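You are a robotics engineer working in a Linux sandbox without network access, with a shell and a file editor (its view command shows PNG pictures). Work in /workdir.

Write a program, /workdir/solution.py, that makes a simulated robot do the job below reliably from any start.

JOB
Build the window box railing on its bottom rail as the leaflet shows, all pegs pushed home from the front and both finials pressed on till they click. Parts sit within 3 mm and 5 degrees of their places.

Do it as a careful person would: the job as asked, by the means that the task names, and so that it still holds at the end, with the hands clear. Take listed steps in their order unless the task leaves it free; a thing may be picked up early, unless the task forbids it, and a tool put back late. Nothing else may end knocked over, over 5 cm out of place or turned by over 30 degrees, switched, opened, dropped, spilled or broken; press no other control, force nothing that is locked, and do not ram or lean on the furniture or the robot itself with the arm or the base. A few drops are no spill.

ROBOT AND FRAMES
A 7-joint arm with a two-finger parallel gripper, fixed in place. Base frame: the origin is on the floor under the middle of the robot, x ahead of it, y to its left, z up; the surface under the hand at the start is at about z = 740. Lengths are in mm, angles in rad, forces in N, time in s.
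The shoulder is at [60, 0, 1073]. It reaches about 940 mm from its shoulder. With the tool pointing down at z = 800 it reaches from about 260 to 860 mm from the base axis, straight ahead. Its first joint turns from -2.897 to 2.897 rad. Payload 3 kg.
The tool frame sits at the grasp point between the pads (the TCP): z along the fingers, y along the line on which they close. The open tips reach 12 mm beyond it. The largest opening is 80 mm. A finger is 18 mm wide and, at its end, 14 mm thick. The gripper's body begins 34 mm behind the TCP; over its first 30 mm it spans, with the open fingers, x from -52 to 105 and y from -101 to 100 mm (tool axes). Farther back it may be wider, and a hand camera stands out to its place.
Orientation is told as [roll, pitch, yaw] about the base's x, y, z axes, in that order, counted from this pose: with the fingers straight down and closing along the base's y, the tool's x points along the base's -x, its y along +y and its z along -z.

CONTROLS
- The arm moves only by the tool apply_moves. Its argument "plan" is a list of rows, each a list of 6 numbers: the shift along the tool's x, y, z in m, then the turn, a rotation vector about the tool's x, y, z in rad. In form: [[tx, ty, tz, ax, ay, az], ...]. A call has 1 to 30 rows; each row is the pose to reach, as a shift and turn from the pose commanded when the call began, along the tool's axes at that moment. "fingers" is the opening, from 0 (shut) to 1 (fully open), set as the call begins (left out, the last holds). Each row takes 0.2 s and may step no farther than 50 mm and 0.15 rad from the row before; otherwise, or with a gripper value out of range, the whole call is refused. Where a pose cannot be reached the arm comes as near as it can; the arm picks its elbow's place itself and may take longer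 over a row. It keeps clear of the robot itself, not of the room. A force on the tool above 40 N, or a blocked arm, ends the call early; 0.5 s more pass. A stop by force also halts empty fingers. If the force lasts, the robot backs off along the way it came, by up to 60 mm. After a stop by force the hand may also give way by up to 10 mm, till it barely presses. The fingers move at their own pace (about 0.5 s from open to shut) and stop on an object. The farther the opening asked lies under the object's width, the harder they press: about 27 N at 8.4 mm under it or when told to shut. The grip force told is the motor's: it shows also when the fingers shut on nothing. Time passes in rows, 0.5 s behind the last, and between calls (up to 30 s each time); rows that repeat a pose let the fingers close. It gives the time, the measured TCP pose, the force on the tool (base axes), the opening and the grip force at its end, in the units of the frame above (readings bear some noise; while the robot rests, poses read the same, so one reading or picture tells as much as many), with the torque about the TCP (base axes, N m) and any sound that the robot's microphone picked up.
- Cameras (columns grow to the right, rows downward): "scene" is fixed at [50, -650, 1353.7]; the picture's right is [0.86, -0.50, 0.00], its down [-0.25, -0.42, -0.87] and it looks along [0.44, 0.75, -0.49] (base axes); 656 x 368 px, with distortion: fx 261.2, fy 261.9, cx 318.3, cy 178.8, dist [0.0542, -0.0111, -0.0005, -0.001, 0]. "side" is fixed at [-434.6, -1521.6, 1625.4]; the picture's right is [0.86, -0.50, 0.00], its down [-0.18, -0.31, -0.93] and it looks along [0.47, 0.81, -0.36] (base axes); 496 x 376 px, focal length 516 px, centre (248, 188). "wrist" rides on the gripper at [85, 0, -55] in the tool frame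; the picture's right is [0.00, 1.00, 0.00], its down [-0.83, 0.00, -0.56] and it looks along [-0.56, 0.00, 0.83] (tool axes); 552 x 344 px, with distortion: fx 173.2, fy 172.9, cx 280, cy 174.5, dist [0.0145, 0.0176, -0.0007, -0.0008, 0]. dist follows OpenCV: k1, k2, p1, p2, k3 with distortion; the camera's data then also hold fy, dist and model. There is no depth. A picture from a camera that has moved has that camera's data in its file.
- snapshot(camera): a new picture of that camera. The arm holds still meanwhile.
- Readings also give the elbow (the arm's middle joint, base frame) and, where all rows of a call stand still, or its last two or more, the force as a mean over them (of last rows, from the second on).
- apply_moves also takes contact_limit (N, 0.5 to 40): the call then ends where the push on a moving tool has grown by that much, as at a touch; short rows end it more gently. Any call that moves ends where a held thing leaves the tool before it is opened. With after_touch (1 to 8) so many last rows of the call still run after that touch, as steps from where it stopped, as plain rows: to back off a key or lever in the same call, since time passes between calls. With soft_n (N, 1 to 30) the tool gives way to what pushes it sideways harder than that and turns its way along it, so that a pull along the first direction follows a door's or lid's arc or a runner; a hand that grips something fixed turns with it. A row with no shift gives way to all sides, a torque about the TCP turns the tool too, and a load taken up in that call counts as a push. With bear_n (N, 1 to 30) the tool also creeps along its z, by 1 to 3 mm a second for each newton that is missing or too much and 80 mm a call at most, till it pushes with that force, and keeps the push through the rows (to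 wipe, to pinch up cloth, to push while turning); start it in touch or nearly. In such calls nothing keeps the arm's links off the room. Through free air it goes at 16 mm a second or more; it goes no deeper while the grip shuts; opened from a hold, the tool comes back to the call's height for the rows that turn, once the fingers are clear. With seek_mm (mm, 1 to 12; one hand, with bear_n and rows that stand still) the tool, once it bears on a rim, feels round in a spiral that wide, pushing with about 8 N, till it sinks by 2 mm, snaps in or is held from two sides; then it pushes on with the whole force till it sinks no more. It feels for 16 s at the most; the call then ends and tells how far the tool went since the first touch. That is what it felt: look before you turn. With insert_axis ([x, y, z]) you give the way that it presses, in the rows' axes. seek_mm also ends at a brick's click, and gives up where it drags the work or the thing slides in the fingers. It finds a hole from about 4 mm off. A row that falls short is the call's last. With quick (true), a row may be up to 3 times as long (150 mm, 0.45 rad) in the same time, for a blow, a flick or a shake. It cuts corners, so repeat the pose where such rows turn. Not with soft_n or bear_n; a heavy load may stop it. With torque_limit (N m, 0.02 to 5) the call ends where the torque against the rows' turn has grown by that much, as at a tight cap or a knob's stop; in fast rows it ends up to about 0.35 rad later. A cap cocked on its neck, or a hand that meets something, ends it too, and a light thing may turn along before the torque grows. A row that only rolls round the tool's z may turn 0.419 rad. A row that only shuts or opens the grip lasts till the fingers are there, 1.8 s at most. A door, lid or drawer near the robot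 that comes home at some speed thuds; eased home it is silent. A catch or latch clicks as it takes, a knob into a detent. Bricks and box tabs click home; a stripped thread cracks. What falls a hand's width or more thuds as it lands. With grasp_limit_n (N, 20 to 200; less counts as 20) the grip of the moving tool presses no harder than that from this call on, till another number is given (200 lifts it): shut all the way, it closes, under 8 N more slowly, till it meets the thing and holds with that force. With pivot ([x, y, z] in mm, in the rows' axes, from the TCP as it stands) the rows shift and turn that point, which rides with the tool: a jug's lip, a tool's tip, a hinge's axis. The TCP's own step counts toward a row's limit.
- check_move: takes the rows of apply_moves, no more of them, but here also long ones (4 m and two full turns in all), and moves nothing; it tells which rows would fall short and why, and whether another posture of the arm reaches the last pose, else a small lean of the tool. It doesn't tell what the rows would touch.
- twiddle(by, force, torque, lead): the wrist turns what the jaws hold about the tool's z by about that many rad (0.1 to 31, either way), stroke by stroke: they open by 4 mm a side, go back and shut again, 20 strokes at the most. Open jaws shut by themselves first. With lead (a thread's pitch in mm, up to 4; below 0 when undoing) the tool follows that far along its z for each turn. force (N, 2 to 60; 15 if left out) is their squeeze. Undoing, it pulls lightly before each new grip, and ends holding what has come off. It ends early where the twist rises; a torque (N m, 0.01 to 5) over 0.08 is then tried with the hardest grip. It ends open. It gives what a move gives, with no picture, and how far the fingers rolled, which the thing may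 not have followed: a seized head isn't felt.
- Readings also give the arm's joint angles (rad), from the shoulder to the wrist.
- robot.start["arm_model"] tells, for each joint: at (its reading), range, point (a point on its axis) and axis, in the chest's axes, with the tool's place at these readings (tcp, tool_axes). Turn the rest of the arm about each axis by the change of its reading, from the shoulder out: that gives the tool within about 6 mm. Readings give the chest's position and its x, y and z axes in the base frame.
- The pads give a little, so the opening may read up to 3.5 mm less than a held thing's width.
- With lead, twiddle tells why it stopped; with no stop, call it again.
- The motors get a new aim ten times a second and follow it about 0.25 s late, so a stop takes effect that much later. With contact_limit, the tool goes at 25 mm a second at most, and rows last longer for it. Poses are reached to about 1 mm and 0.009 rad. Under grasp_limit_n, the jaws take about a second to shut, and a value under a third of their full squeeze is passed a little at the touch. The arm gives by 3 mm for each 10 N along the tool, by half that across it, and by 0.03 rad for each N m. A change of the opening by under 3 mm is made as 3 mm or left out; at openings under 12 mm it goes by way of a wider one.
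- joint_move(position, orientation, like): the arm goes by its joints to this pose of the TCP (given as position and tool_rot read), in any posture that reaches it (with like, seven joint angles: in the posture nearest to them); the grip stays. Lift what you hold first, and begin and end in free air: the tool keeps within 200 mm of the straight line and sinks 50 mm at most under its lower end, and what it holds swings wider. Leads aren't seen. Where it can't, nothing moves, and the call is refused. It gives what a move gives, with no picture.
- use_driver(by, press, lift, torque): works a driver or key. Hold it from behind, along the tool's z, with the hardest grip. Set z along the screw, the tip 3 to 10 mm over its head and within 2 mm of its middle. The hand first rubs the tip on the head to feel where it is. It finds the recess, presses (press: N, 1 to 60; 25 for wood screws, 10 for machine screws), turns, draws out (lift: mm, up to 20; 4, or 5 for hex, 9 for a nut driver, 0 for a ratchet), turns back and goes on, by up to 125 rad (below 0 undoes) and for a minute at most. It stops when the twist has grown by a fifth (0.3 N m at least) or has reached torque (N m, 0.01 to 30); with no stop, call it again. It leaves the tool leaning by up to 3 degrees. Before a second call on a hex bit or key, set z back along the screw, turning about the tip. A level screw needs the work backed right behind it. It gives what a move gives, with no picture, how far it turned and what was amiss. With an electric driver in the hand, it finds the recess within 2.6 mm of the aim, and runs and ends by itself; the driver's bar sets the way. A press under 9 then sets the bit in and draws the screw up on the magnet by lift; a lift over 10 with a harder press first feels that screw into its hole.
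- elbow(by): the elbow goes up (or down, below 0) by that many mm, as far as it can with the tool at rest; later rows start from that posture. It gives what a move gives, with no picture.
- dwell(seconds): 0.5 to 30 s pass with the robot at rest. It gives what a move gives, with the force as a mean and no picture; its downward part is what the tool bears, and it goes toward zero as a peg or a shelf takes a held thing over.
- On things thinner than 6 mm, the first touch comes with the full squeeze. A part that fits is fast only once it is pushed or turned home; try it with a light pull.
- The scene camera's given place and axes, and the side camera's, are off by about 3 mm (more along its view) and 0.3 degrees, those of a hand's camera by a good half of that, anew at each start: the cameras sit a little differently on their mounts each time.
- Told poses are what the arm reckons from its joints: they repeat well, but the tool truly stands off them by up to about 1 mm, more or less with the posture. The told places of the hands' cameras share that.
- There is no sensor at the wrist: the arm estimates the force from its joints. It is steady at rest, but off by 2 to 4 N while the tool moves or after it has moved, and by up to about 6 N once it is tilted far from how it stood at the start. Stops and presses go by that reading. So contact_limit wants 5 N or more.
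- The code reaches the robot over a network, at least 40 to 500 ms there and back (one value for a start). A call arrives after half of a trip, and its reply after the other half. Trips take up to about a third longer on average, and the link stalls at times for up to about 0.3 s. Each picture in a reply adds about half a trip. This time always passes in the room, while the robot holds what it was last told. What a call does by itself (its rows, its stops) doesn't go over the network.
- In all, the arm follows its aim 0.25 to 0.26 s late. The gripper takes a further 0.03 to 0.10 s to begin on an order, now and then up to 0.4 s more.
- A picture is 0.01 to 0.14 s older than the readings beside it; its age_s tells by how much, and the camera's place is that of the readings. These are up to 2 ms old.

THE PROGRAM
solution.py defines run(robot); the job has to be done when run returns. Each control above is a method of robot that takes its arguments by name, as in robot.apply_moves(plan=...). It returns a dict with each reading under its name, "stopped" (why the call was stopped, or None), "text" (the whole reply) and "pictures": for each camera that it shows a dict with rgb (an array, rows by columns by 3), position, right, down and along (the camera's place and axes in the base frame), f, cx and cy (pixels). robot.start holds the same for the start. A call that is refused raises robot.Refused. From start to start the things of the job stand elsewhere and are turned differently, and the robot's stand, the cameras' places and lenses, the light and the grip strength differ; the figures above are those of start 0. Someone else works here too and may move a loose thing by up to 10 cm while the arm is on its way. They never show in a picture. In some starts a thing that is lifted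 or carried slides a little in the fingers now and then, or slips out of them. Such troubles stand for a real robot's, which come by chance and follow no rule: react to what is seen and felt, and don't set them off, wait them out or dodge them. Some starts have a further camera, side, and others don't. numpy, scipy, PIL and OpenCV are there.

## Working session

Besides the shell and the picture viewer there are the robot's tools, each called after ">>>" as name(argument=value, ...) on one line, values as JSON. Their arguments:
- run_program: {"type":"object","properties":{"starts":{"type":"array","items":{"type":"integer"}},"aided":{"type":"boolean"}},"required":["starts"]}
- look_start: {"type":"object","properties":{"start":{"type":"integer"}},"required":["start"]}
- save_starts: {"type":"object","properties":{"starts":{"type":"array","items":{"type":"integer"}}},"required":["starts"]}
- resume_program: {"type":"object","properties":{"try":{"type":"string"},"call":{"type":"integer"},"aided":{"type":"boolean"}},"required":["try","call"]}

Start 0 reads:
time: 0.0
position: [410.0, 13.0, 1074.8]
tool_rot: [-0.002, -0.004, 0.002]
force: [0.0, 0.0, 0.0]
ft_torque: [0.0, 0.0, 0.0]
gripper_width: 80.0
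gripper_force: 0.0
joint angles: [0.03, -0.628, 0.007, 2.656, 0.003, 1.11, 0.031]
elbow: [-58.9, -3.1, 1377.0]
chest position: [-0.2, -0.1, 1072.9]
chest axes: [[1.0, -0.0002, 0.0], [0.0002, 1.0, 0.0], [0.0, 0.0, 1.0]]
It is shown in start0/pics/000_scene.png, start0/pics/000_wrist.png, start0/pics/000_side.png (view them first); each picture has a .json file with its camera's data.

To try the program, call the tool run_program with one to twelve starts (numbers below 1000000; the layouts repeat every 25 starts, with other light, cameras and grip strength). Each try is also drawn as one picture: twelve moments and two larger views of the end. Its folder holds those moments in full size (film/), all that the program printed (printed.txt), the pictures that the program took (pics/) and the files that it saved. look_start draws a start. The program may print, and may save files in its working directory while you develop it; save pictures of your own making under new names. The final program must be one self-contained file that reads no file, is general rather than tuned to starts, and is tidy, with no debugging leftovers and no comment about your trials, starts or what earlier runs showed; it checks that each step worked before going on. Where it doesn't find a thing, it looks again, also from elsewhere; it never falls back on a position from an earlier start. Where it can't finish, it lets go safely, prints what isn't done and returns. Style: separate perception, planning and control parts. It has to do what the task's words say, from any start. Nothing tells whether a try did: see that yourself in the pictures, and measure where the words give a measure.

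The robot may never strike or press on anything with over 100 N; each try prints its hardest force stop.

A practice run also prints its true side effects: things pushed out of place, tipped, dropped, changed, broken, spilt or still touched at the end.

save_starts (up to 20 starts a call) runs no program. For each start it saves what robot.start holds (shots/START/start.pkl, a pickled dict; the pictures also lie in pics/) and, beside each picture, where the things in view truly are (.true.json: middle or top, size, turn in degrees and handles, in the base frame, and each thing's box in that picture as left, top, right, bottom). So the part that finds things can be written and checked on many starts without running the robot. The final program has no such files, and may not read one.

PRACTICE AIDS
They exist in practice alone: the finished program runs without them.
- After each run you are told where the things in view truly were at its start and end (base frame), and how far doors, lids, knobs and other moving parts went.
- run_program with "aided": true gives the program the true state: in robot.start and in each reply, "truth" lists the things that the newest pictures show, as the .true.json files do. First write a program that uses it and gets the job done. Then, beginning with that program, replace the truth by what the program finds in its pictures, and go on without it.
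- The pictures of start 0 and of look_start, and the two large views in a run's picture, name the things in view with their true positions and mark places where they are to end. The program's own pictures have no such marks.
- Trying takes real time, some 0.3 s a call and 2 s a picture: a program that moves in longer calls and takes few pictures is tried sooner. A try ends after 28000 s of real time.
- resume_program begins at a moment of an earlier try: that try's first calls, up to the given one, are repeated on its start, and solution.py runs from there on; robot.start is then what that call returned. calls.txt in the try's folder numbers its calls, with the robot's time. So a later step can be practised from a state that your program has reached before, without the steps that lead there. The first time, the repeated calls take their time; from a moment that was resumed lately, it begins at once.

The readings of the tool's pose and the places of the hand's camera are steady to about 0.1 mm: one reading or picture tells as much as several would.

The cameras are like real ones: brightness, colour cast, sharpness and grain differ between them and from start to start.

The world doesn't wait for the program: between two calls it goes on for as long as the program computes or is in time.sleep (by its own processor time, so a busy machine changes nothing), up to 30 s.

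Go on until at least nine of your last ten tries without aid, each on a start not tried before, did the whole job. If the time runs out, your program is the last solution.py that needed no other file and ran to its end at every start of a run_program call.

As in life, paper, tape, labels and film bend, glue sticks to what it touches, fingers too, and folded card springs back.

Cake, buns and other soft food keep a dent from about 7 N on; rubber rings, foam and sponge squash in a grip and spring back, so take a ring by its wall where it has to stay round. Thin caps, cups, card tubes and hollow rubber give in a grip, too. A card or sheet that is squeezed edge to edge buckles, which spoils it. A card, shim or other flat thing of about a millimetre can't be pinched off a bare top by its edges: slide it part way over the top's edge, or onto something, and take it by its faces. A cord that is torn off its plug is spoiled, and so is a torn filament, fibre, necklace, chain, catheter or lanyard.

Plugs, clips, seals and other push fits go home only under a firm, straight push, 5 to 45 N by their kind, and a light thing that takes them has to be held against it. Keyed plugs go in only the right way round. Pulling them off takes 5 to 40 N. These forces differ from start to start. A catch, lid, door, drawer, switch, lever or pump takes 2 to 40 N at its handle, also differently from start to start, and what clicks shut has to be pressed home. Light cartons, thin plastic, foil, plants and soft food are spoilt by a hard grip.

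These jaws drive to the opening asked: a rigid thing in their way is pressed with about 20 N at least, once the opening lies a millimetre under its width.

```bash
cd /workdir; ls -laR . | head -50; cat start0/pics/*.json; nproc; free -g; python3 -V
```

```text
.:
total 16
drwxr-xr-x  4 agent agent 4096 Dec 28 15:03 .
drwxr-xr-x 22 root  root  4096 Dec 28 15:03 ..
drwxr-xr-x  2 agent agent 4096 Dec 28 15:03 pics
drwxr-xr-x  3 agent agent 4096 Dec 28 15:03 start0

./pics:
total 8
drwxr-xr-x 2 agent agent 4096 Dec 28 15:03 .
drwxr-xr-x 4 agent agent 4096 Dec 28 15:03 ..

./start0:
total 12
drwxr-xr-x 3 agent agent 4096 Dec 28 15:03 .
drwxr-xr-x 4 agent agent 4096 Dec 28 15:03 ..
drwxr-xr-x 2 agent agent 4096 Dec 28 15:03 pics

./start0/pics:
total 980
drwxr-xr-x 2 agent agent   4096 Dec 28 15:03 .
drwxr-xr-x 3 agent agent   4096 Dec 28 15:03 ..
-rw-r--r-- 1 agent agent    274 Jan  1  1970 000_scene.json
-rw-r--r-- 1 agent agent 398063 Jan  1  1970 000_scene.png
-rw-r--r-- 1 agent agent    198 Jan  1  1970 000_side.json
-rw-r--r-- 1 agent agent 307688 Jan  1  1970 000_side.png
-rw-r--r-- 1 agent agent    271 Jan  1  1970 000_wrist.json
-rw-r--r-- 1 agent agent 267956 Jan  1  1970 000_wrist.png
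{"position": [50.0, -650.0, 1353.7], "right": [0.8637, -0.5041, 0.0], "down": [-0.2461, -0.4216, -0.8728], "along": [0.4399, 0.7538, -0.4881], "f": 261.2, "cx": 318.3, "cy": 178.8, "fy": 261.9, "dist": [0.0542, -0.0111, -0.0005, -0.001, 0], "model": "radial", "age_s": 0.11}{"position": [-434.6, -1521.6, 1625.4], "right": [0.8648, -0.5022, 0.0], "down": [-0.1806, -0.311, -0.9331], "along": [0.4686, 0.8069, -0.3597], "f": 516.5, "cx": 248.0, "cy": 188.0, "age_s": 0.119}{"position": [325.7, 12.7, 1129.4], "right": [-0.0026, 1.0, 0.0001], "down": [0.8245, 0.0021, 0.5658], "along": [0.5658, 0.0015, -0.8245], "f": 173.2, "cx": 280.0, "cy": 174.5, "fy": 172.9, "dist": [0.0145, 0.0176, -0.0007, -0.0008, 0], "model": "radial", "age_s": 0.127}2
               total        used        free      shared  buff/cache   available
Mem:               3           0           3           0           0           3
Swap:              0           0           0
Python 3.13.15
```

View /workdir/start0/pics/000_scene.png

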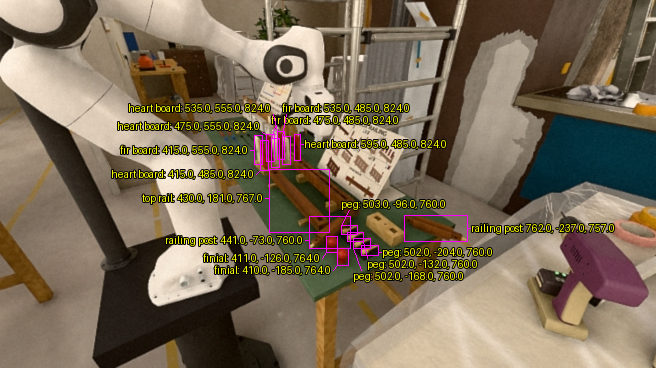

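View /workdir/start0/pics/000_wrist.png

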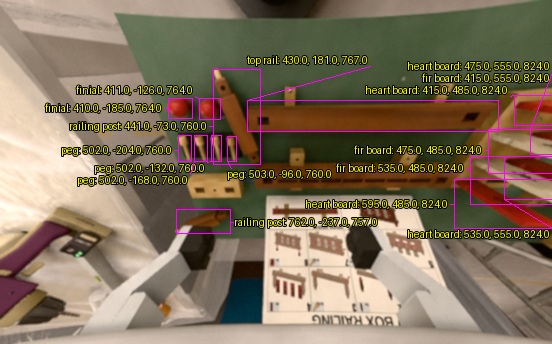

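View /workdir/start0/pics/000_side.png

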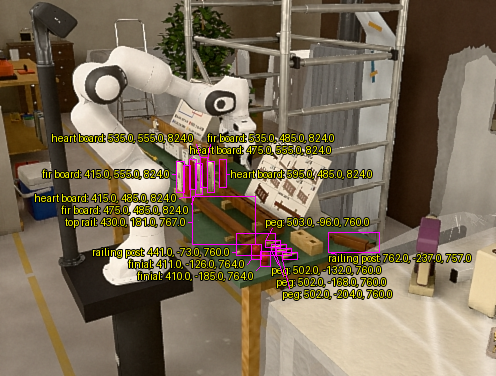

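>>> save_starts(starts=[0,1,2,3,4,5,6,7,8,9,10,11,12,13,14,15,16,17,18,19])

```text
shots/0: start.pkl, pics/000_scene.true.json, pics/000_wrist.true.json, pics/000_side.true.json
shots/1: start.pkl, pics/000_scene.true.json, pics/000_wrist.true.json, pics/000_side.true.json
shots/2: start.pkl, pics/000_scene.true.json, pics/000_wrist.true.json, pics/000_side.true.json
shots/3: start.pkl, pics/000_scene.true.json, pics/000_wrist.true.json, pics/000_side.true.json
shots/4: start.pkl, pics/000_scene.true.json, pics/000_wrist.true.json, pics/000_side.true.json
shots/5: start.pkl, pics/000_scene.true.json, pics/000_wrist.true.json, pics/000_side.true.json
shots/6: start.pkl, pics/000_scene.true.json, pics/000_wrist.true.json, pics/000_side.true.json
shots/7: start.pkl, pics/000_scene.true.json, pics/000_wrist.true.json, pics/000_side.true.json
shots/8: start.pkl, pics/000_scene.true.json, pics/000_wrist.true.json, pics/000_side.true.json
shots/9: start.pkl, pics/000_scene.true.json, pics/000_wrist.true.json, pics/000_side.true.json
shots/10: start.pkl, pics/000_scene.true.json, pics/000_wrist.true.json, pics/000_side.true.json
shots/11: start.pkl, pics/000_scene.true.json, pics/000_wrist.true.json, pics/000_side.true.json
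shots/12: start.pkl, pics/000_scene.true.json, pics/000_wrist.true.json, pics/000_side.true.json
shots/13: start.pkl, pics/000_scene.true.json, pics/000_wrist.true.json, pics/000_side.true.json
shots/14: start.pkl, pics/000_scene.true.json, pics/000_wrist.true.json, pics/000_side.true.json
shots/15: start.pkl, pics/000_scene.true.json, pics/000_wrist.true.json, pics/000_side.true.json
shots/16: start.pkl, pics/000_scene.true.json, pics/000_wrist.true.json, pics/000_side.true.json
shots/17: start.pkl, pics/000_scene.true.json, pics/000_wrist.true.json, pics/000_side.true.json
shots/18: start.pkl, pics/000_scene.true.json, pics/000_wrist.true.json, pics/000_side.true.json
shots/19: start.pkl, pics/000_scene.true.json, pics/000_wrist.true.json, pics/000_side.true.json
```

```bash
cd /workdir; ls -R shots | head -40; cat shots/0/pics/*wrist.true.json
```

```text
shots:
0
1
10
11
12
13
14
15
16
17
18
19
2
3
4
5
6
7
8
9

shots/0:
pics
start.pkl

shots/0/pics:
000_scene.json
000_scene.png
000_scene.true.json
000_side.json
000_side.png
000_side.true.json
000_wrist.json
000_wrist.png
000_wrist.true.json

shots/1:
pics
start.pkl
{"time_s": 0.0, "things": [{"name": "heart board", "centre": [415.0, 485.0, 824.0], "size": [46.0, 10.0, 156.0], "yaw": -90.0, "tilt": 0, "foot_top_z": [746.0, 902.0], "box": [514, 95, 607, 125]}, {"name": "fir board", "centre": [415.0, 555.0, 824.0], "size": [46.0, 10.0, 156.0], "yaw": -90.0, "tilt": 0, "foot_top_z": [746.0, 902.0], "box": [566, 95, 607, 107]}, {"name": "heart board", "centre": [475.0, 555.0, 824.0], "size": [46.0, 10.0, 156.0], "yaw": -90.0, "tilt": 0, "foot_top_z": [746.0, 902.0], "box": [530, 129, 603, 154]}, {"name": "fir board", "centre": [475.0, 485.0, 824.0], "size": [46.0, 10.0, 156.0], "yaw": -90.0, "tilt": 0, "foot_top_z": [746.0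, 902.0], "box": [488, 129, 603, 173]}, {"name": "heart board", "centre": [595.0, 485.0, 824.0], "size": [46.0, 10.0, 156.0], "yaw": -90.0, "tilt": 0, "foot_top_z": [746.0, 902.0], "box": [454, 179, 559, 228]}, {"name": "fir board", "centre": [535.0, 485.0, 824.0], "size": [46.0, 10.0, 156.0], "yaw": -90.0, "tilt": 0, "foot_top_z": [746.0, 902.0], "box": [470, 156, 601, 204]}, {"name": "heart board", "centre": [535.0, 555.0, 824.0], "size": [46.0, 10.0, 156.0], "yaw": -90.0, "tilt": 0, "foot_top_z": [746.0, 902.0], "box": [504, 156, 602, 199]}, {"name": "railing post", "centre": [762.0, -237.0, 757.0], "size": [34.0, 34.0, 201.0], "yaw": 93.0, "tilt": 90, "foot_top_z": [740.0, 774.0], "box": [176, 209, 230, 233]}, {"name": "peg", "centre": [503.0, -96.0, 760.0], "size": [16.0, 61.0, 16.0], "yaw": -88.0, "tilt": 9, "foot_top_z": [751.0, 769.0], "box": [227, 136, 236, 161]}, {"name": "peg", "centre": [502.0, -132.0, 760.0], "size": [16.0, 61.0, 16.0], "yaw": -90.0, "tilt": 0, "foot_top_z": [752.0, 768.0], "box": [211, 135, 221, 161]}, {"name": "railing post", "centre": [441.0, -73.0, 760.0], "size": [34.0, 34.0, 201.0], "yaw": 107.0, "tilt": 90, "foot_top_z": [740.0, 779.0], "box": [213, 69, 260, 164]}, {"name": "peg", "centre": [502.0, -168.0, 760.0], "size": [16.0, 61.0, 16.0], "yaw": -90.0, "tilt": 0, "foot_top_z": [752.0, 768.0], "box": [194, 135, 207, 161]}, {"name": "peg", "centre": [502.0, -204.0, 760.0], "size": [16.0, 61.0, 16.0], "yaw": -90.0, "tilt": 0, "foot_top_z": [752.0, 768.0], "box": [178, 135, 191, 161]}, {"name": "top rail", "centre": [430.0, 181.0, 767.0], "size": [460.0, 44.0, 30.0], "yaw": -90.0, "tilt": 0, "foot_top_z": [752.0, 782.0], "box": [247, 100, 498, 131]}, {"name": "finial", "centre": [411.0, -126.0, 764.0], "size": [34.0, 34.0, 48.0], "yaw":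 -80.0, "tilt": 0, "foot_top_z": [740.0, 788.0], "box": [199, 98, 220, 119]}, {"name": "finial", "centre": [410.0, -185.0, 764.0], "size": [34.0, 34.0, 48.0], "yaw": -90.0, "tilt": 0, "foot_top_z": [740.0, 788.0], "box": [168, 98, 192, 118]}]}
```

```bash
cd /workdir; mkdir -p dev v; cat > dev/up.py <<'E'
import sys,cv2
a=sys.argv
im=cv2.imread(a[1]); s=float(a[3]) if len(a)>3 else 3
if len(a)>4:
    x0,y0,x1,y1=map(int,a[4:8]); im=im[y0:y1,x0:x1]
if len(a)>8: im=im[::-1,::-1]
cv2.imwrite(a[2],cv2.resize(im,None,fx=s,fy=s,interpolation=cv2.INTER_CUBIC))
E
python3 dev/up.py shots/0/pics/000_wrist.png v/a.png 3; python3 dev/up.py shots/0/pics/000_scene.png v/b.png 5 200 60 500 310
python3 - <<'E'
import pickle,numpy as np
d=pickle.load(open('shots/0/start.pkl','rb'))
for k,v in d.items():
    if k=='pictures':
        for c,p in v.items(): print(c,{a:(b if a!='rgb' else b.shape) for a,b in p.items()})
    else: print(k,v)
E
```

```text
stopped None
text time: 0.0
position: [410.0, 13.0, 1074.8]
tool_rot: [-0.002, -0.004, 0.002]
force: [0.0, 0.0, 0.0]
ft_torque: [0.0, 0.0, 0.0]
gripper_width: 80.0
gripper_force: 0.0
joint angles: [0.03, -0.628, 0.007, 2.656, 0.003, 1.11, 0.031]
elbow: [-58.9, -3.1, 1377.0]
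chest position: [-0.2, -0.1, 1072.9]
chest axes: [[1.0, -0.0002, 0.0], [0.0002, 1.0, 0.0], [0.0, 0.0, 1.0]]
time 0.0
position [410.0, 13.0, 1074.8]
tool_rot [-0.002, -0.004, 0.002]
force [0.0, 0.0, 0.0]
ft_torque [0.0, 0.0, 0.0]
gripper_width 80.0
gripper_force 0.0
joint angles [0.03, -0.628, 0.007, 2.656, 0.003, 1.11, 0.031]
elbow [-58.9, -3.1, 1377.0]
chest position [-0.2, -0.1, 1072.9]
chest axes [[1.0, -0.0002, 0.0], [0.0002, 1.0, 0.0], [0.0, 0.0, 1.0]]
scene {'position': array([  50. , -650. , 1353.7]), 'right': array([ 0.8637, -0.5041,  0.    ]), 'down': array([-0.2461, -0.4216, -0.8728]), 'along': array([ 0.4399,  0.7538, -0.4881]), 'f': 261.2, 'cx': 318.3, 'cy': 178.8, 'fy': 261.9, 'dist': array([ 0.0542, -0.0111, -0.0005, -0.001 ,  0.    ]), 'model': 'radial', 'age_s': 0.11, 'rgb': (368, 656, 3)}
wrist {'position': array([ 325.7,   12.7, 1129.4]), 'right': array([-2.6e-03,  1.0e+00,  1.0e-04]), 'down': array([0.8245, 0.0021, 0.5658]), 'along': array([ 0.5658,  0.0015, -0.8245]), 'f': 173.2, 'cx': 280.0, 'cy': 174.5, 'fy': 172.9, 'dist': array([ 0.0145,  0.0176, -0.0007, -0.0008,  0.    ]), 'model': 'radial', 'age_s': 0.127, 'rgb': (344, 552, 3)}
side {'position': array([ -434.6, -1521.6,  1625.4]), 'right': array([ 0.8648, -0.5022,  0.    ]), 'down': array([-0.1806, -0.311 , -0.9331]), 'along': array([ 0.4686,  0.8069, -0.3597]), 'f': 516.5, 'cx': 248.0, 'cy': 188.0, 'age_s': 0.119, 'rgb': (376, 496, 3)}
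arm_model {'at': [0.02932, -0.62884, 0.00785, 2.65691, 0.00384, 1.11073, 0.03194], 'range': [[-2.86234, 2.86234], [-1.72788, 1.72788], [-2.86234, 2.86234], [0.10472, 3.03687], [-2.86234, 2.86234], [-0.57596, 3.12414], [-3.64774, 2.07694]], 'point': [[60.0, 0.0, 0.0], [60.0, 0.0, 0.0], [-125.8, -5.5, 255.5], [-59.1, -2.9, 304.1], [321.6, 10.3, 208.6], [321.6, 10.3, 208.6], [409.9, 13.2, 101.8]], 'axis': [[0.0, 0.0, 1.0], [-0.0294, 0.9996, 0.0], [-0.588, -0.0173, 0.8087], [-0.0357, 0.9994, -0.0046], [0.8968, 0.03, -0.4415], [-0.0341, 0.9994, -0.0012], [0.0028, -0.0011, -1.0]], 'slides': [False, False, False, False, False, False, False], 'tcp': [410.1, 13.1, 1.8], 'tool_axes': [[-1.0, -0.0022, -0.0028], [-0.0022, 1.0, -0.0011], [0.0028, -0.0011, -1.0]]}
```

View /workdir/v/a.png

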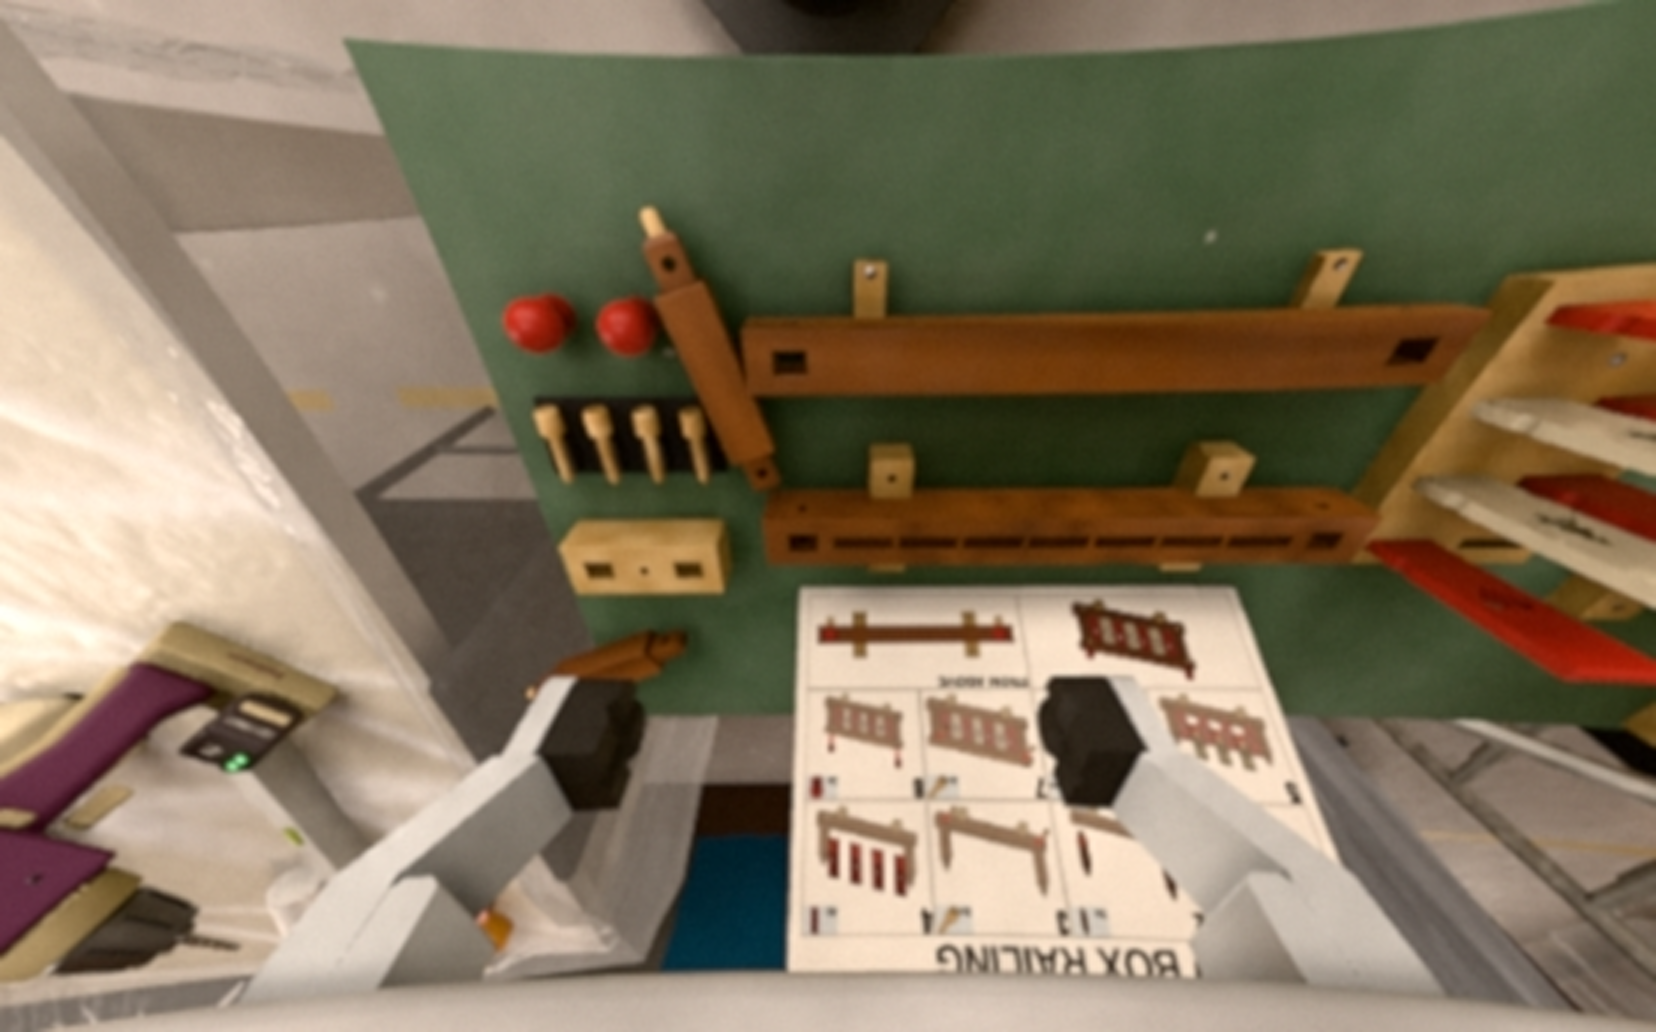

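View /workdir/v/b.png

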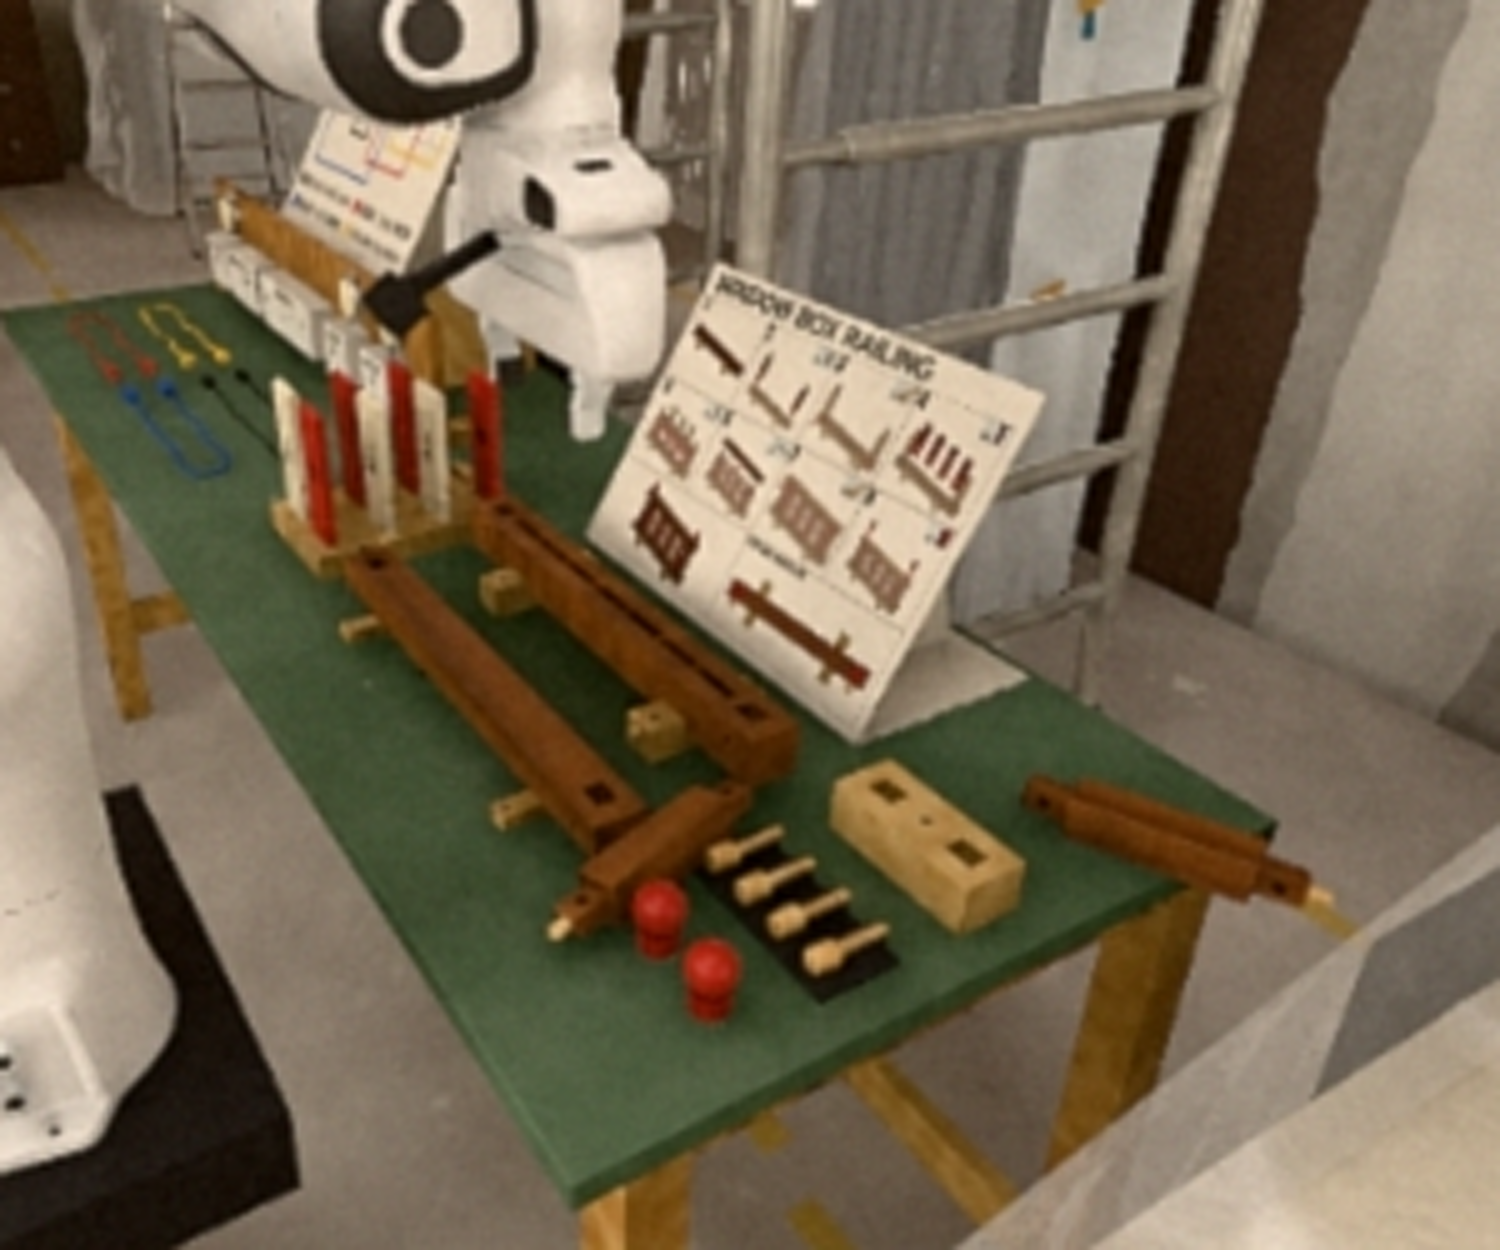

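>>> save_starts(starts=[20,21,22,23,24])

```text
shots/20: start.pkl, pics/000_scene.true.json, pics/000_wrist.true.json, pics/000_side.true.json
shots/21: start.pkl, pics/000_scene.true.json, pics/000_wrist.true.json, pics/000_side.true.json
shots/22: start.pkl, pics/000_scene.true.json, pics/000_wrist.true.json, pics/000_side.true.json
shots/23: start.pkl, pics/000_scene.true.json, pics/000_wrist.true.json, pics/000_side.true.json
shots/24: start.pkl, pics/000_scene.true.json, pics/000_wrist.true.json, pics/000_side.true.json
```

```bash
cd /workdir; cat > dev/tr.py <<'E'
import json,glob,pickle
def things(s):
    out=[]
    for f in sorted(glob.glob(f'/workdir/shots/{s}/pics/*.true.json')):
        for t in json.load(open(f))['things']:
            if not any(t['name']==o['name'] and t.get('centre')==o.get('centre') for o in out): out.append(t)
    return out
if __name__=='__main__':
  for s in range(25):
    d=pickle.load(open(f'/workdir/shots/{s}/start.pkl','rb'))
    print('==',s,d['position'],d['tool_rot'],d['chest position'],list(d['pictures']))
    T=things(s)
    for n in sorted(set(t['name'] for t in T)):
        L=[t for t in T if t['name']==n]
        print('  ',n,L[0]['size'],' '.join(f"{tuple(int(c) for c in t['centre'])}y{int(t['yaw'])}"+(f"t{t['tilt']}" if t['tilt'] else '') for t in L).replace(', ',','))
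E
python3 dev/tr.py
```

```text
== 0 [410.0, 13.0, 1074.8] [-0.002, -0.004, 0.002] [-0.2, -0.1, 1072.9] ['scene', 'wrist', 'side']
   finial [34.0, 34.0, 48.0] (411,-126,764)y-80 (410,-185,764)y-90
   fir board [46.0, 10.0, 156.0] (415,555,824)y-90 (475,485,824)y-90 (535,485,824)y-90
   heart board [46.0, 10.0, 156.0] (415,485,824)y-90 (475,555,824)y-90 (595,485,824)y-90 (535,555,824)y-90
   peg [16.0, 61.0, 16.0] (503,-96,760)y-88t9 (502,-132,760)y-90 (502,-168,760)y-90 (502,-204,760)y-90
   railing post [34.0, 34.0, 201.0] (762,-237,757)y93t90 (441,-73,760)y107t90
   top rail [460.0, 44.0, 30.0] (430,181,767)y-90
== 1 [-153.8, 460.3, 1002.2] [0.002, 0.0, 0.0] [-0.0, -0.1, 1073.0] ['scene', 'wrist', 'side']
   finial [34.0, 34.0, 48.0] (309,242,764)y-74 (421,178,764)y-77
   fir board [46.0, 10.0, 156.0] (-64,721,824)y-45 (28,714,824)y-45 (70,757,824)y-45
   heart board [46.0, 10.0, 156.0] (-14,672,824)y-45 (-22,764,824)y-45 (113,799,824)y-45 (21,806,824)y-45
   peg [16.0, 61.0, 16.0] (458,323,760)y-45 (484,298,760)y-45 (509,272,760)y-45 (535,247,760)y-45
   railing post [34.0, 34.0, 201.0] (290,418,792)y-135t64 (653,465,757)y53t90
   top rail [460.0, 44.0, 30.0] (194,456,767)y-45
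== 2 [100.8, 447.3, 1053.7] [0.0, 0.0, 0.0] [0.0, -0.1, 1073.0] ['scene', 'wrist', 'side']
   finial [34.0, 34.0, 48.0] (328,216,764)y-61 (453,208,764)y-53
   fir board [46.0, 10.0, 156.0] (-64,721,824)y-45 (28,714,824)y-45 (71,757,824)y-45
   heart board [46.0, 10.0, 156.0] (-14,672,824)y-45 (-21,764,824)y-45 (113,799,824)y-45 (21,806,824)y-45
   peg [16.0, 61.0, 16.0] (482,460,747)y-179t11 (489,302,760)y-43t26 (509,272,760)y-45 (535,246,760)y-45
   railing post [34.0, 34.0, 201.0] (365,383,757)y-127t90 (448,299,774)y-153t106
   top rail [460.0, 44.0, 30.0] (194,456,767)y-45
== 3 [176.0, 489.1, 1082.1] [0.0, 0.0, 0.0] [-0.1, 0.0, 1073.0] ['scene', 'wrist', 'side']
   finial [34.0, 34.0, 48.0] (425,358,764)y-59 (431,219,764)y-64
   fir board [46.0, 10.0, 156.0] (-28,686,824)y-45 (64,679,824)y-45 (106,721,824)y-45
   heart board [46.0, 10.0, 156.0] (21,636,824)y-45 (14,728,824)y-45 (148,764,824)y-45 (57,771,824)y-45
   peg [16.0, 61.0, 16.0] (494,287,760)y-45 (519,262,760)y-45 (545,237,760)y-45 (570,211,760)y-45
   railing post [34.0, 34.0, 201.0] (378,400,840)y132 (664,506,757)y-106t90
   top rail [460.0, 44.0, 30.0] (230,421,767)y-45
== 4 [556.7, -9.9, 1022.9] [0.0, 0.0, 0.0] [0.1, 0.0, 1073.1] ['scene', 'wrist', 'side']
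   finial [34.0, 34.0, 48.0] (327,-19,764)y-64 (362,-208,764)y-69
   fir board [46.0, 10.0, 156.0] (415,555,824)y-90 (475,485,824)y-90 (535,485,824)y-90
   heart board [46.0, 10.0, 156.0] (415,485,824)y-90 (475,555,824)y-90 (595,485,824)y-90 (535,555,824)y-90
   peg [16.0, 61.0, 16.0] (502,-96,760)y-90t20 (502,-132,760)y-90 (502,-168,760)y-90 (502,-204,760)y-90
   railing post [34.0, 34.0, 201.0] (699,-178,757)y133t90 (614,-69,757)y-85t90
   top rail [460.0, 44.0, 30.0] (422,211,767)y-92
== 5 [-72.5, 412.6, 1107.0] [0.0, 0.0, 0.0] [0.1, 0.0, 1073.1] ['scene', 'wrist', 'side']
   finial [34.0, 34.0, 48.0] (407,241,764)y-69 (404,127,764)y-26
   fir board [46.0, 10.0, 156.0] (-64,721,824)y-45 (28,714,824)y-45 (70,757,824)y-45
   heart board [46.0, 10.0, 156.0] (-14,672,824)y-45 (-22,764,824)y-45 (113,799,824)y-45 (21,806,824)y-45
   peg [16.0, 61.0, 16.0] (458,323,760)y-45 (484,298,760)y-45 (509,272,760)y-45 (535,247,760)y-45
   railing post [34.0, 34.0, 201.0] (290,445,757)y61t90 (689,448,757)y-154t90
   top rail [460.0, 44.0, 30.0] (203,434,767)y138
== 6 [275.1, 355.4, 1018.1] [0.0, 0.0, 0.0] [0.1, 0.1, 1073.0] ['scene', 'wrist', 'side']
   finial [34.0, 34.0, 48.0] (337,-60,764)y-55 (420,-92,764)y-95
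   fir board [46.0, 10.0, 156.0] (415,555,824)y-90 (475,485,824)y-90 (535,485,824)y-90
   heart board [46.0, 10.0, 156.0] (415,485,824)y-90 (475,555,824)y-90 (595,485,824)y-90 (535,555,824)y-90
   peg [16.0, 61.0, 16.0] (502,-96,760)y-90 (502,-132,760)y-90 (502,-168,760)y-90 (502,-204,760)y-90
   railing post [34.0, 34.0, 201.0] (491,141,757)y172t90 (332,-175,757)y-138t90
   top rail [460.0, 44.0, 30.0] (410,185,767)y-90
== 7 [182.4, 388.7, 1017.0] [0.0, 0.0, 0.002] [0.0, 0.1, 1072.8] ['scene', 'wrist', 'side']
   finial [34.0, 34.0, 48.0] (442,209,764)y-45 (491,159,764)y-45
   fir board [46.0, 10.0, 156.0] (-29,686,824)y-45 (63,679,824)y-45 (106,721,824)y-45
   heart board [46.0, 10.0, 156.0] (21,636,824)y-45 (14,728,824)y-45 (148,764,824)y-45 (56,771,824)y-45
   peg [16.0, 61.0, 16.0] (495,289,760)y-47t72 (519,262,760)y-45 (545,237,760)y-45 (570,211,760)y-45
   railing post [34.0, 34.0, 201.0] (660,354,757)y-136t90 (511,350,760)y111t88
   top rail [460.0, 44.0, 30.0] (230,421,767)y-45
== 8 [346.6, 347.6, 1096.6] [0.0, 0.0, 0.0] [0.2, -0.0, 1073.0] ['scene', 'wrist', 'side']
   finial [34.0, 34.0, 48.0] (518,26,764)y-79 (325,-135,764)y-126
   fir board [46.0, 10.0, 156.0] (415,605,824)y-90 (475,535,824)y-90 (535,535,824)y-90
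   heart board [46.0, 10.0, 156.0] (415,535,824)y-90 (475,605,824)y-90 (595,535,824)y-90 (535,605,824)y-90
   peg [16.0, 61.0, 16.0] (502,-46,760)y-90 (502,-82,760)y-90 (502,-118,760)y-90 (482,-191,747)y76t135
   railing post [34.0, 34.0, 201.0] (476,85,757)y-82t90 (683,-48,757)y26t90
   top rail [460.0, 44.0, 30.0] (409,235,767)y-90
== 9 [439.3, 299.6, 1062.1] [-0.002, -0.002, 0.009] [-0.1, 0.2, 1073.0] ['scene', 'wrist', 'side']
   finial [34.0, 34.0, 48.0] (485,247,756)y99t85 (530,207,764)y-39
   fir board [46.0, 10.0, 156.0] (7,721,824)y-45 (99,714,824)y-45 (141,757,824)y-45
   heart board [46.0, 10.0, 156.0] (57,672,824)y-45 (49,764,824)y-45 (184,799,824)y-45 (92,806,824)y-45
   peg [16.0, 61.0, 16.0] (499,286,749)y-53t29 (555,297,760)y-45 (580,272,760)y-45 (606,246,760)y-45
   railing post [34.0, 34.0, 201.0] (410,417,757)y-141t90 (440,169,757)y34t90
   top rail [460.0, 44.0, 30.0] (265,456,767)y-45
== 10 [386.6, 15.6, 1060.2] [0.0, 0.0, 0.0] [-0.1, -0.1, 1073.0] ['scene', 'wrist', 'side']
   finial [34.0, 34.0, 48.0] (339,-77,764)y-74 (276,-195,764)y-56
   fir board [46.0, 10.0, 156.0] (365,555,824)y-90 (425,485,824)y-90 (485,485,824)y-90
   heart board [46.0, 10.0, 156.0] (365,485,824)y-90 (425,555,824)y-90 (545,485,824)y-90 (485,555,824)y-90
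   peg [16.0, 61.0, 16.0] (452,-96,760)y-90 (452,-132,760)y-90 (452,-168,760)y-90 (452,-204,760)y-90
   railing post [34.0, 34.0, 201.0] (470,-3,840)y-15 (564,145,840)y50
   top rail [460.0, 44.0, 30.0] (347,195,767)y81
== 11 [153.7, 368.9, 1044.2] [0.002, 0.0, 0.002] [-0.0, -0.0, 1072.9] ['scene', 'wrist', 'side']
   finial [34.0, 34.0, 48.0] (403,173,764)y-40 (469,105,764)y-39
   fir board [46.0, 10.0, 156.0] (-28,686,824)y-45 (64,679,824)y-45 (106,721,824)y-45
   heart board [46.0, 10.0, 156.0] (21,636,824)y-45 (14,728,824)y-45 (148,764,824)y-45 (57,771,824)y-45
   peg [16.0, 61.0, 16.0] (519,262,760)y-45 (545,237,760)y-45 (570,211,760)y-45
   railing post [34.0, 34.0, 201.0] (379,372,757)y-128t90 (457,283,769)y-46t92
   top rail [460.0, 44.0, 30.0] (230,421,767)y-45
== 12 [446.3, 128.3, 1008.4] [0.002, 0.0, -0.004] [-0.1, -0.0, 1073.1] ['scene', 'wrist', 'side']
   finial [34.0, 34.0, 48.0] (476,-13,764)y-74 (435,-157,764)y-98
   fir board [46.0, 10.0, 156.0] (415,555,824)y-90 (475,485,824)y-90 (535,485,824)y-90
   heart board [46.0, 10.0, 156.0] (415,485,824)y-90 (475,555,824)y-90 (595,485,824)y-90 (535,555,824)y-90
   peg [16.0, 61.0, 16.0] (483,-46,747)y-129t15 (502,-132,760)y-87t6 (502,-168,760)y-90 (502,-204,760)y-90
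   railing post [34.0, 34.0, 201.0] (344,-23,757)y21t90 (453,-116,773)y99t95
   top rail [460.0, 44.0, 30.0] (410,185,767)y-90
== 13 [392.1, 332.5, 1002.7] [0.0, 0.0, 0.0] [0.1, -0.0, 1072.9] ['scene', 'wrist', 'side']
   finial [34.0, 34.0, 48.0] (548,173,764)y-45 (575,69,764)y-45
   fir board [46.0, 10.0, 156.0] (78,651,824)y-45 (169,644,824)y-45 (212,686,824)y-45
   heart board [46.0, 10.0, 156.0] (127,601,824)y-45 (120,693,824)y-45 (254,728,824)y-45 (162,735,824)y-45
   peg [16.0, 61.0, 16.0] (572,222,749)y-89t14 (625,227,760)y-45 (651,201,760)y-45 (676,176,760)y-45
   railing post [34.0, 34.0, 201.0] (551,274,840)y69 (471,135,757)y98t90
   top rail [460.0, 44.0, 30.0] (336,386,767)y-45
== 14 [359.9, 170.3, 1088.6] [0.0, 0.0, -0.002] [0.2, -0.1, 1073.1] ['scene', 'wrist', 'side']
   finial [34.0, 34.0, 48.0] (329,-51,756)y-159t84 (354,-136,764)y-68
   fir board [46.0, 10.0, 156.0] (365,605,824)y-90 (425,535,824)y-90 (485,535,824)y-90
   heart board [46.0, 10.0, 156.0] (365,535,824)y-90 (425,605,824)y-90 (545,535,824)y-90 (485,605,824)y-90
   peg [16.0, 61.0, 16.0] (428,-43,757)y-92t39 (452,-82,760)y-90 (452,-118,760)y-90 (452,-154,760)y-90
   railing post [34.0, 34.0, 201.0] (266,-55,757)y164t90 (398,-47,781)y-91t90
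   top rail [460.0, 44.0, 30.0] (360,235,767)y-90
== 15 [260.9, 389.9, 1064.5] [0.0, 0.0, 0.0] [0.1, 0.1, 1072.9] ['scene', 'wrist', 'side']
   finial [34.0, 34.0, 48.0] (561,73,764)y-85 (479,-83,764)y-82
   fir board [46.0, 10.0, 156.0] (465,655,824)y-90 (525,585,824)y-90 (585,585,824)y-90
   heart board [46.0, 10.0, 156.0] (465,585,824)y-90 (525,655,824)y-90 (645,585,824)y-90 (585,655,824)y-90
   peg [16.0, 61.0, 16.0] (552,4,760)y-90 (552,-32,760)y-90 (552,-68,760)y-90 (552,-104,760)y-90
   railing post [34.0, 34.0, 201.0] (799,-12,757)y-171t90 (397,2,757)y-17t90
   top rail [460.0, 44.0, 30.0] (457,294,767)y-90
== 16 [6.3, 559.0, 1034.4] [0.0, 0.0, 0.0] [0.0, -0.0, 1072.9] ['scene', 'wrist', 'side']
   finial [34.0, 34.0, 48.0] (512,314,764)y-28 (563,212,764)y-32
   fir board [46.0, 10.0, 156.0] (42,757,824)y-45 (134,750,824)y-45 (176,792,824)y-45
   heart board [46.0, 10.0, 156.0] (92,707,824)y-45 (85,799,824)y-45 (219,834,824)y-45 (127,842,824)y-45
   peg [16.0, 61.0, 16.0] (564,358,760)y-45 (590,333,760)y-45 (615,307,760)y-45 (641,282,760)y-45
   railing post [34.0, 34.0, 201.0] (739,424,757)y39t90 (647,529,840)y53
   top rail [460.0, 44.0, 30.0] (312,497,767)y148
== 17 [424.7, 124.9, 1080.1] [0.0, 0.0, 0.001] [-0.1, 0.1, 1073.0] ['scene', 'wrist', 'side']
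   finial [34.0, 34.0, 48.0] (171,-327,764)y-144 (106,-308,764)y-152
   fir board [46.0, 10.0, 156.0] (651,134,824)y-135 (643,42,824)y-135 (686,0,824)y-135
   heart board [46.0, 10.0, 156.0] (601,85,824)y-135 (693,92,824)y-135 (728,-42,824)y-135 (735,49,824)y-135
   peg [16.0, 61.0, 16.0] (252,-388,760)y-135 (227,-413,760)y-135 (201,-439,760)y-135 (176,-464,760)y-135
   railing post [34.0, 34.0, 201.0] (392,-539,757)y-174t90 (462,-326,841)y-10t8
   top rail [460.0, 44.0, 30.0] (385,-124,767)y-135
== 18 [-60.0, 410.2, 1095.8] [0.0, 0.0, 0.0] [0.2, -0.1, 1073.1] ['scene', 'wrist', 'side']
   finial [34.0, 34.0, 48.0] (363,262,764)y-76 (516,178,764)y-48
   fir board [46.0, 10.0, 156.0] (7,721,824)y-45 (99,714,824)y-45 (141,757,824)y-45
   heart board [46.0, 10.0, 156.0] (57,672,824)y-45 (49,764,824)y-45 (184,799,824)y-45 (92,806,824)y-45
   peg [16.0, 61.0, 16.0] (529,323,760)y-45 (555,297,760)y-45 (580,272,760)y-47t5 (540,246,749)y-92t45
   railing post [34.0, 34.0, 201.0] (394,597,840)y-40t6 (586,219,771)y-135t104
   top rail [460.0, 44.0, 30.0] (265,456,767)y-45
== 19 [366.8, 423.0, 1019.1] [0.0, 0.0, 0.0] [0.0, -0.1, 1073.0] ['scene', 'wrist', 'side']
   finial [34.0, 34.0, 48.0] (416,320,764)y-62 (437,67,764)y-55
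   fir board [46.0, 10.0, 156.0] (-64,651,824)y-45 (28,643,824)y-45 (71,686,824)y-45
   heart board [46.0, 10.0, 156.0] (-14,601,824)y-45 (-21,693,824)y-45 (113,728,824)y-45 (21,735,824)y-45
   peg [16.0, 61.0, 16.0] (459,252,760)y-45 (484,227,760)y-45 (509,201,760)y-45 (535,176,760)y-45
   railing post [34.0, 34.0, 201.0] (261,165,757)y-114t90 (610,388,757)y12t90
   top rail [460.0, 44.0, 30.0] (194,385,767)y-45
== 20 [149.3, 496.6, 1036.2] [0.0, 0.0, 0.0] [0.1, 0.1, 1072.9] ['scene', 'wrist', 'side']
   finial [34.0, 34.0, 48.0] (477,161,764)y-23 (517,109,764)y-43
   fir board [46.0, 10.0, 156.0] (7,651,824)y-45 (99,643,824)y-45 (141,686,824)y-45
   heart board [46.0, 10.0, 156.0] (57,601,824)y-45 (49,693,824)y-45 (184,728,824)y-45 (92,735,824)y-45
   peg [16.0, 61.0, 16.0] (529,252,760)y-45 (555,227,760)y-45 (580,201,760)y-45 (606,176,760)y-45
   railing post [34.0, 34.0, 201.0] (387,422,840)y55 (704,336,757)y46t90
   top rail [460.0, 44.0, 30.0] (268,404,767)y127
== 21 [143.1, 350.6, 1081.4] [0.0, 0.0, 0.0] [0.1, 0.0, 1072.9] ['scene', 'wrist', 'side']
   finial [34.0, 34.0, 48.0] (408,328,764)y-64 (486,178,764)y-31
   fir board [46.0, 10.0, 156.0] (-28,686,824)y-45 (64,679,824)y-45 (106,721,824)y-45
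   heart board [46.0, 10.0, 156.0] (21,636,824)y-45 (14,728,824)y-45 (148,764,824)y-45 (57,771,824)y-45
   peg [16.0, 61.0, 16.0] (494,287,760)y-45 (519,262,760)y-45 (545,237,760)y-45 (570,211,760)y-45
   railing post [34.0, 34.0, 201.0] (672,354,757)y23t90 (365,177,757)y34t90
   top rail [460.0, 44.0, 30.0] (230,421,767)y-45
== 22 [396.7, 279.6, 1012.2] [0.0, 0.0, -0.005] [-0.1, -0.2, 1072.9] ['scene', 'wrist', 'side']
   finial [34.0, 34.0, 48.0] (345,-53,764)y-127 (321,-117,764)y-90
   fir board [46.0, 10.0, 156.0] (415,605,824)y-90 (475,535,824)y-90 (535,535,824)y-90
   heart board [46.0, 10.0, 156.0] (415,535,824)y-90 (475,605,824)y-90 (595,535,824)y-90 (535,605,824)y-90
   peg [16.0, 61.0, 16.0] (502,-46,760)y-90 (502,-82,760)y-90 (502,-118,760)y-90 (502,-154,760)y-90
   railing post [34.0, 34.0, 201.0] (500,174,757)y-18t90 (674,-41,757)y-161t90
   top rail [460.0, 44.0, 30.0] (410,235,767)y-90
== 23 [389.9, 401.8, 1026.8] [0.0, 0.0, 0.0] [0.1, 0.2, 1073.1] ['scene', 'wrist', 'side']
   finial [34.0, 34.0, 48.0] (402,318,764)y-56 (430,180,764)y-59
   fir board [46.0, 10.0, 156.0] (-64,651,824)y-45 (28,643,824)y-45 (71,686,824)y-45
   heart board [46.0, 10.0, 156.0] (-14,601,824)y-45 (-21,693,824)y-45 (113,728,824)y-45 (21,735,824)y-45
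   peg [16.0, 61.0, 16.0] (459,252,760)y-45 (484,227,760)y-45 (509,201,760)y-45 (535,176,760)y-45
   railing post [34.0, 34.0, 201.0] (594,355,757)y65t90 (402,89,757)y-102t90
   top rail [460.0, 44.0, 30.0] (194,385,767)y-45
== 24 [392.2, 121.2, 1073.9] [0.0, 0.0, 0.002] [0.0, 0.0, 1072.9] ['scene', 'wrist', 'side']
   finial [34.0, 34.0, 48.0] (457,277,764)y-23 (501,230,764)y-74
   fir board [46.0, 10.0, 156.0] (-29,757,824)y-45 (63,750,824)y-45 (106,792,824)y-45
   heart board [46.0, 10.0, 156.0] (21,707,824)y-45 (14,799,824)y-45 (148,834,824)y-45 (56,841,824)y-45
   peg [16.0, 61.0, 16.0] (494,358,760)y-45 (519,333,760)y-45 (545,307,760)y-45 (570,282,760)y-45
   railing post [34.0, 34.0, 201.0] (591,488,757)y132t90 (316,269,757)y34t90
   top rail [460.0, 44.0, 30.0] (230,492,767)y-45
```

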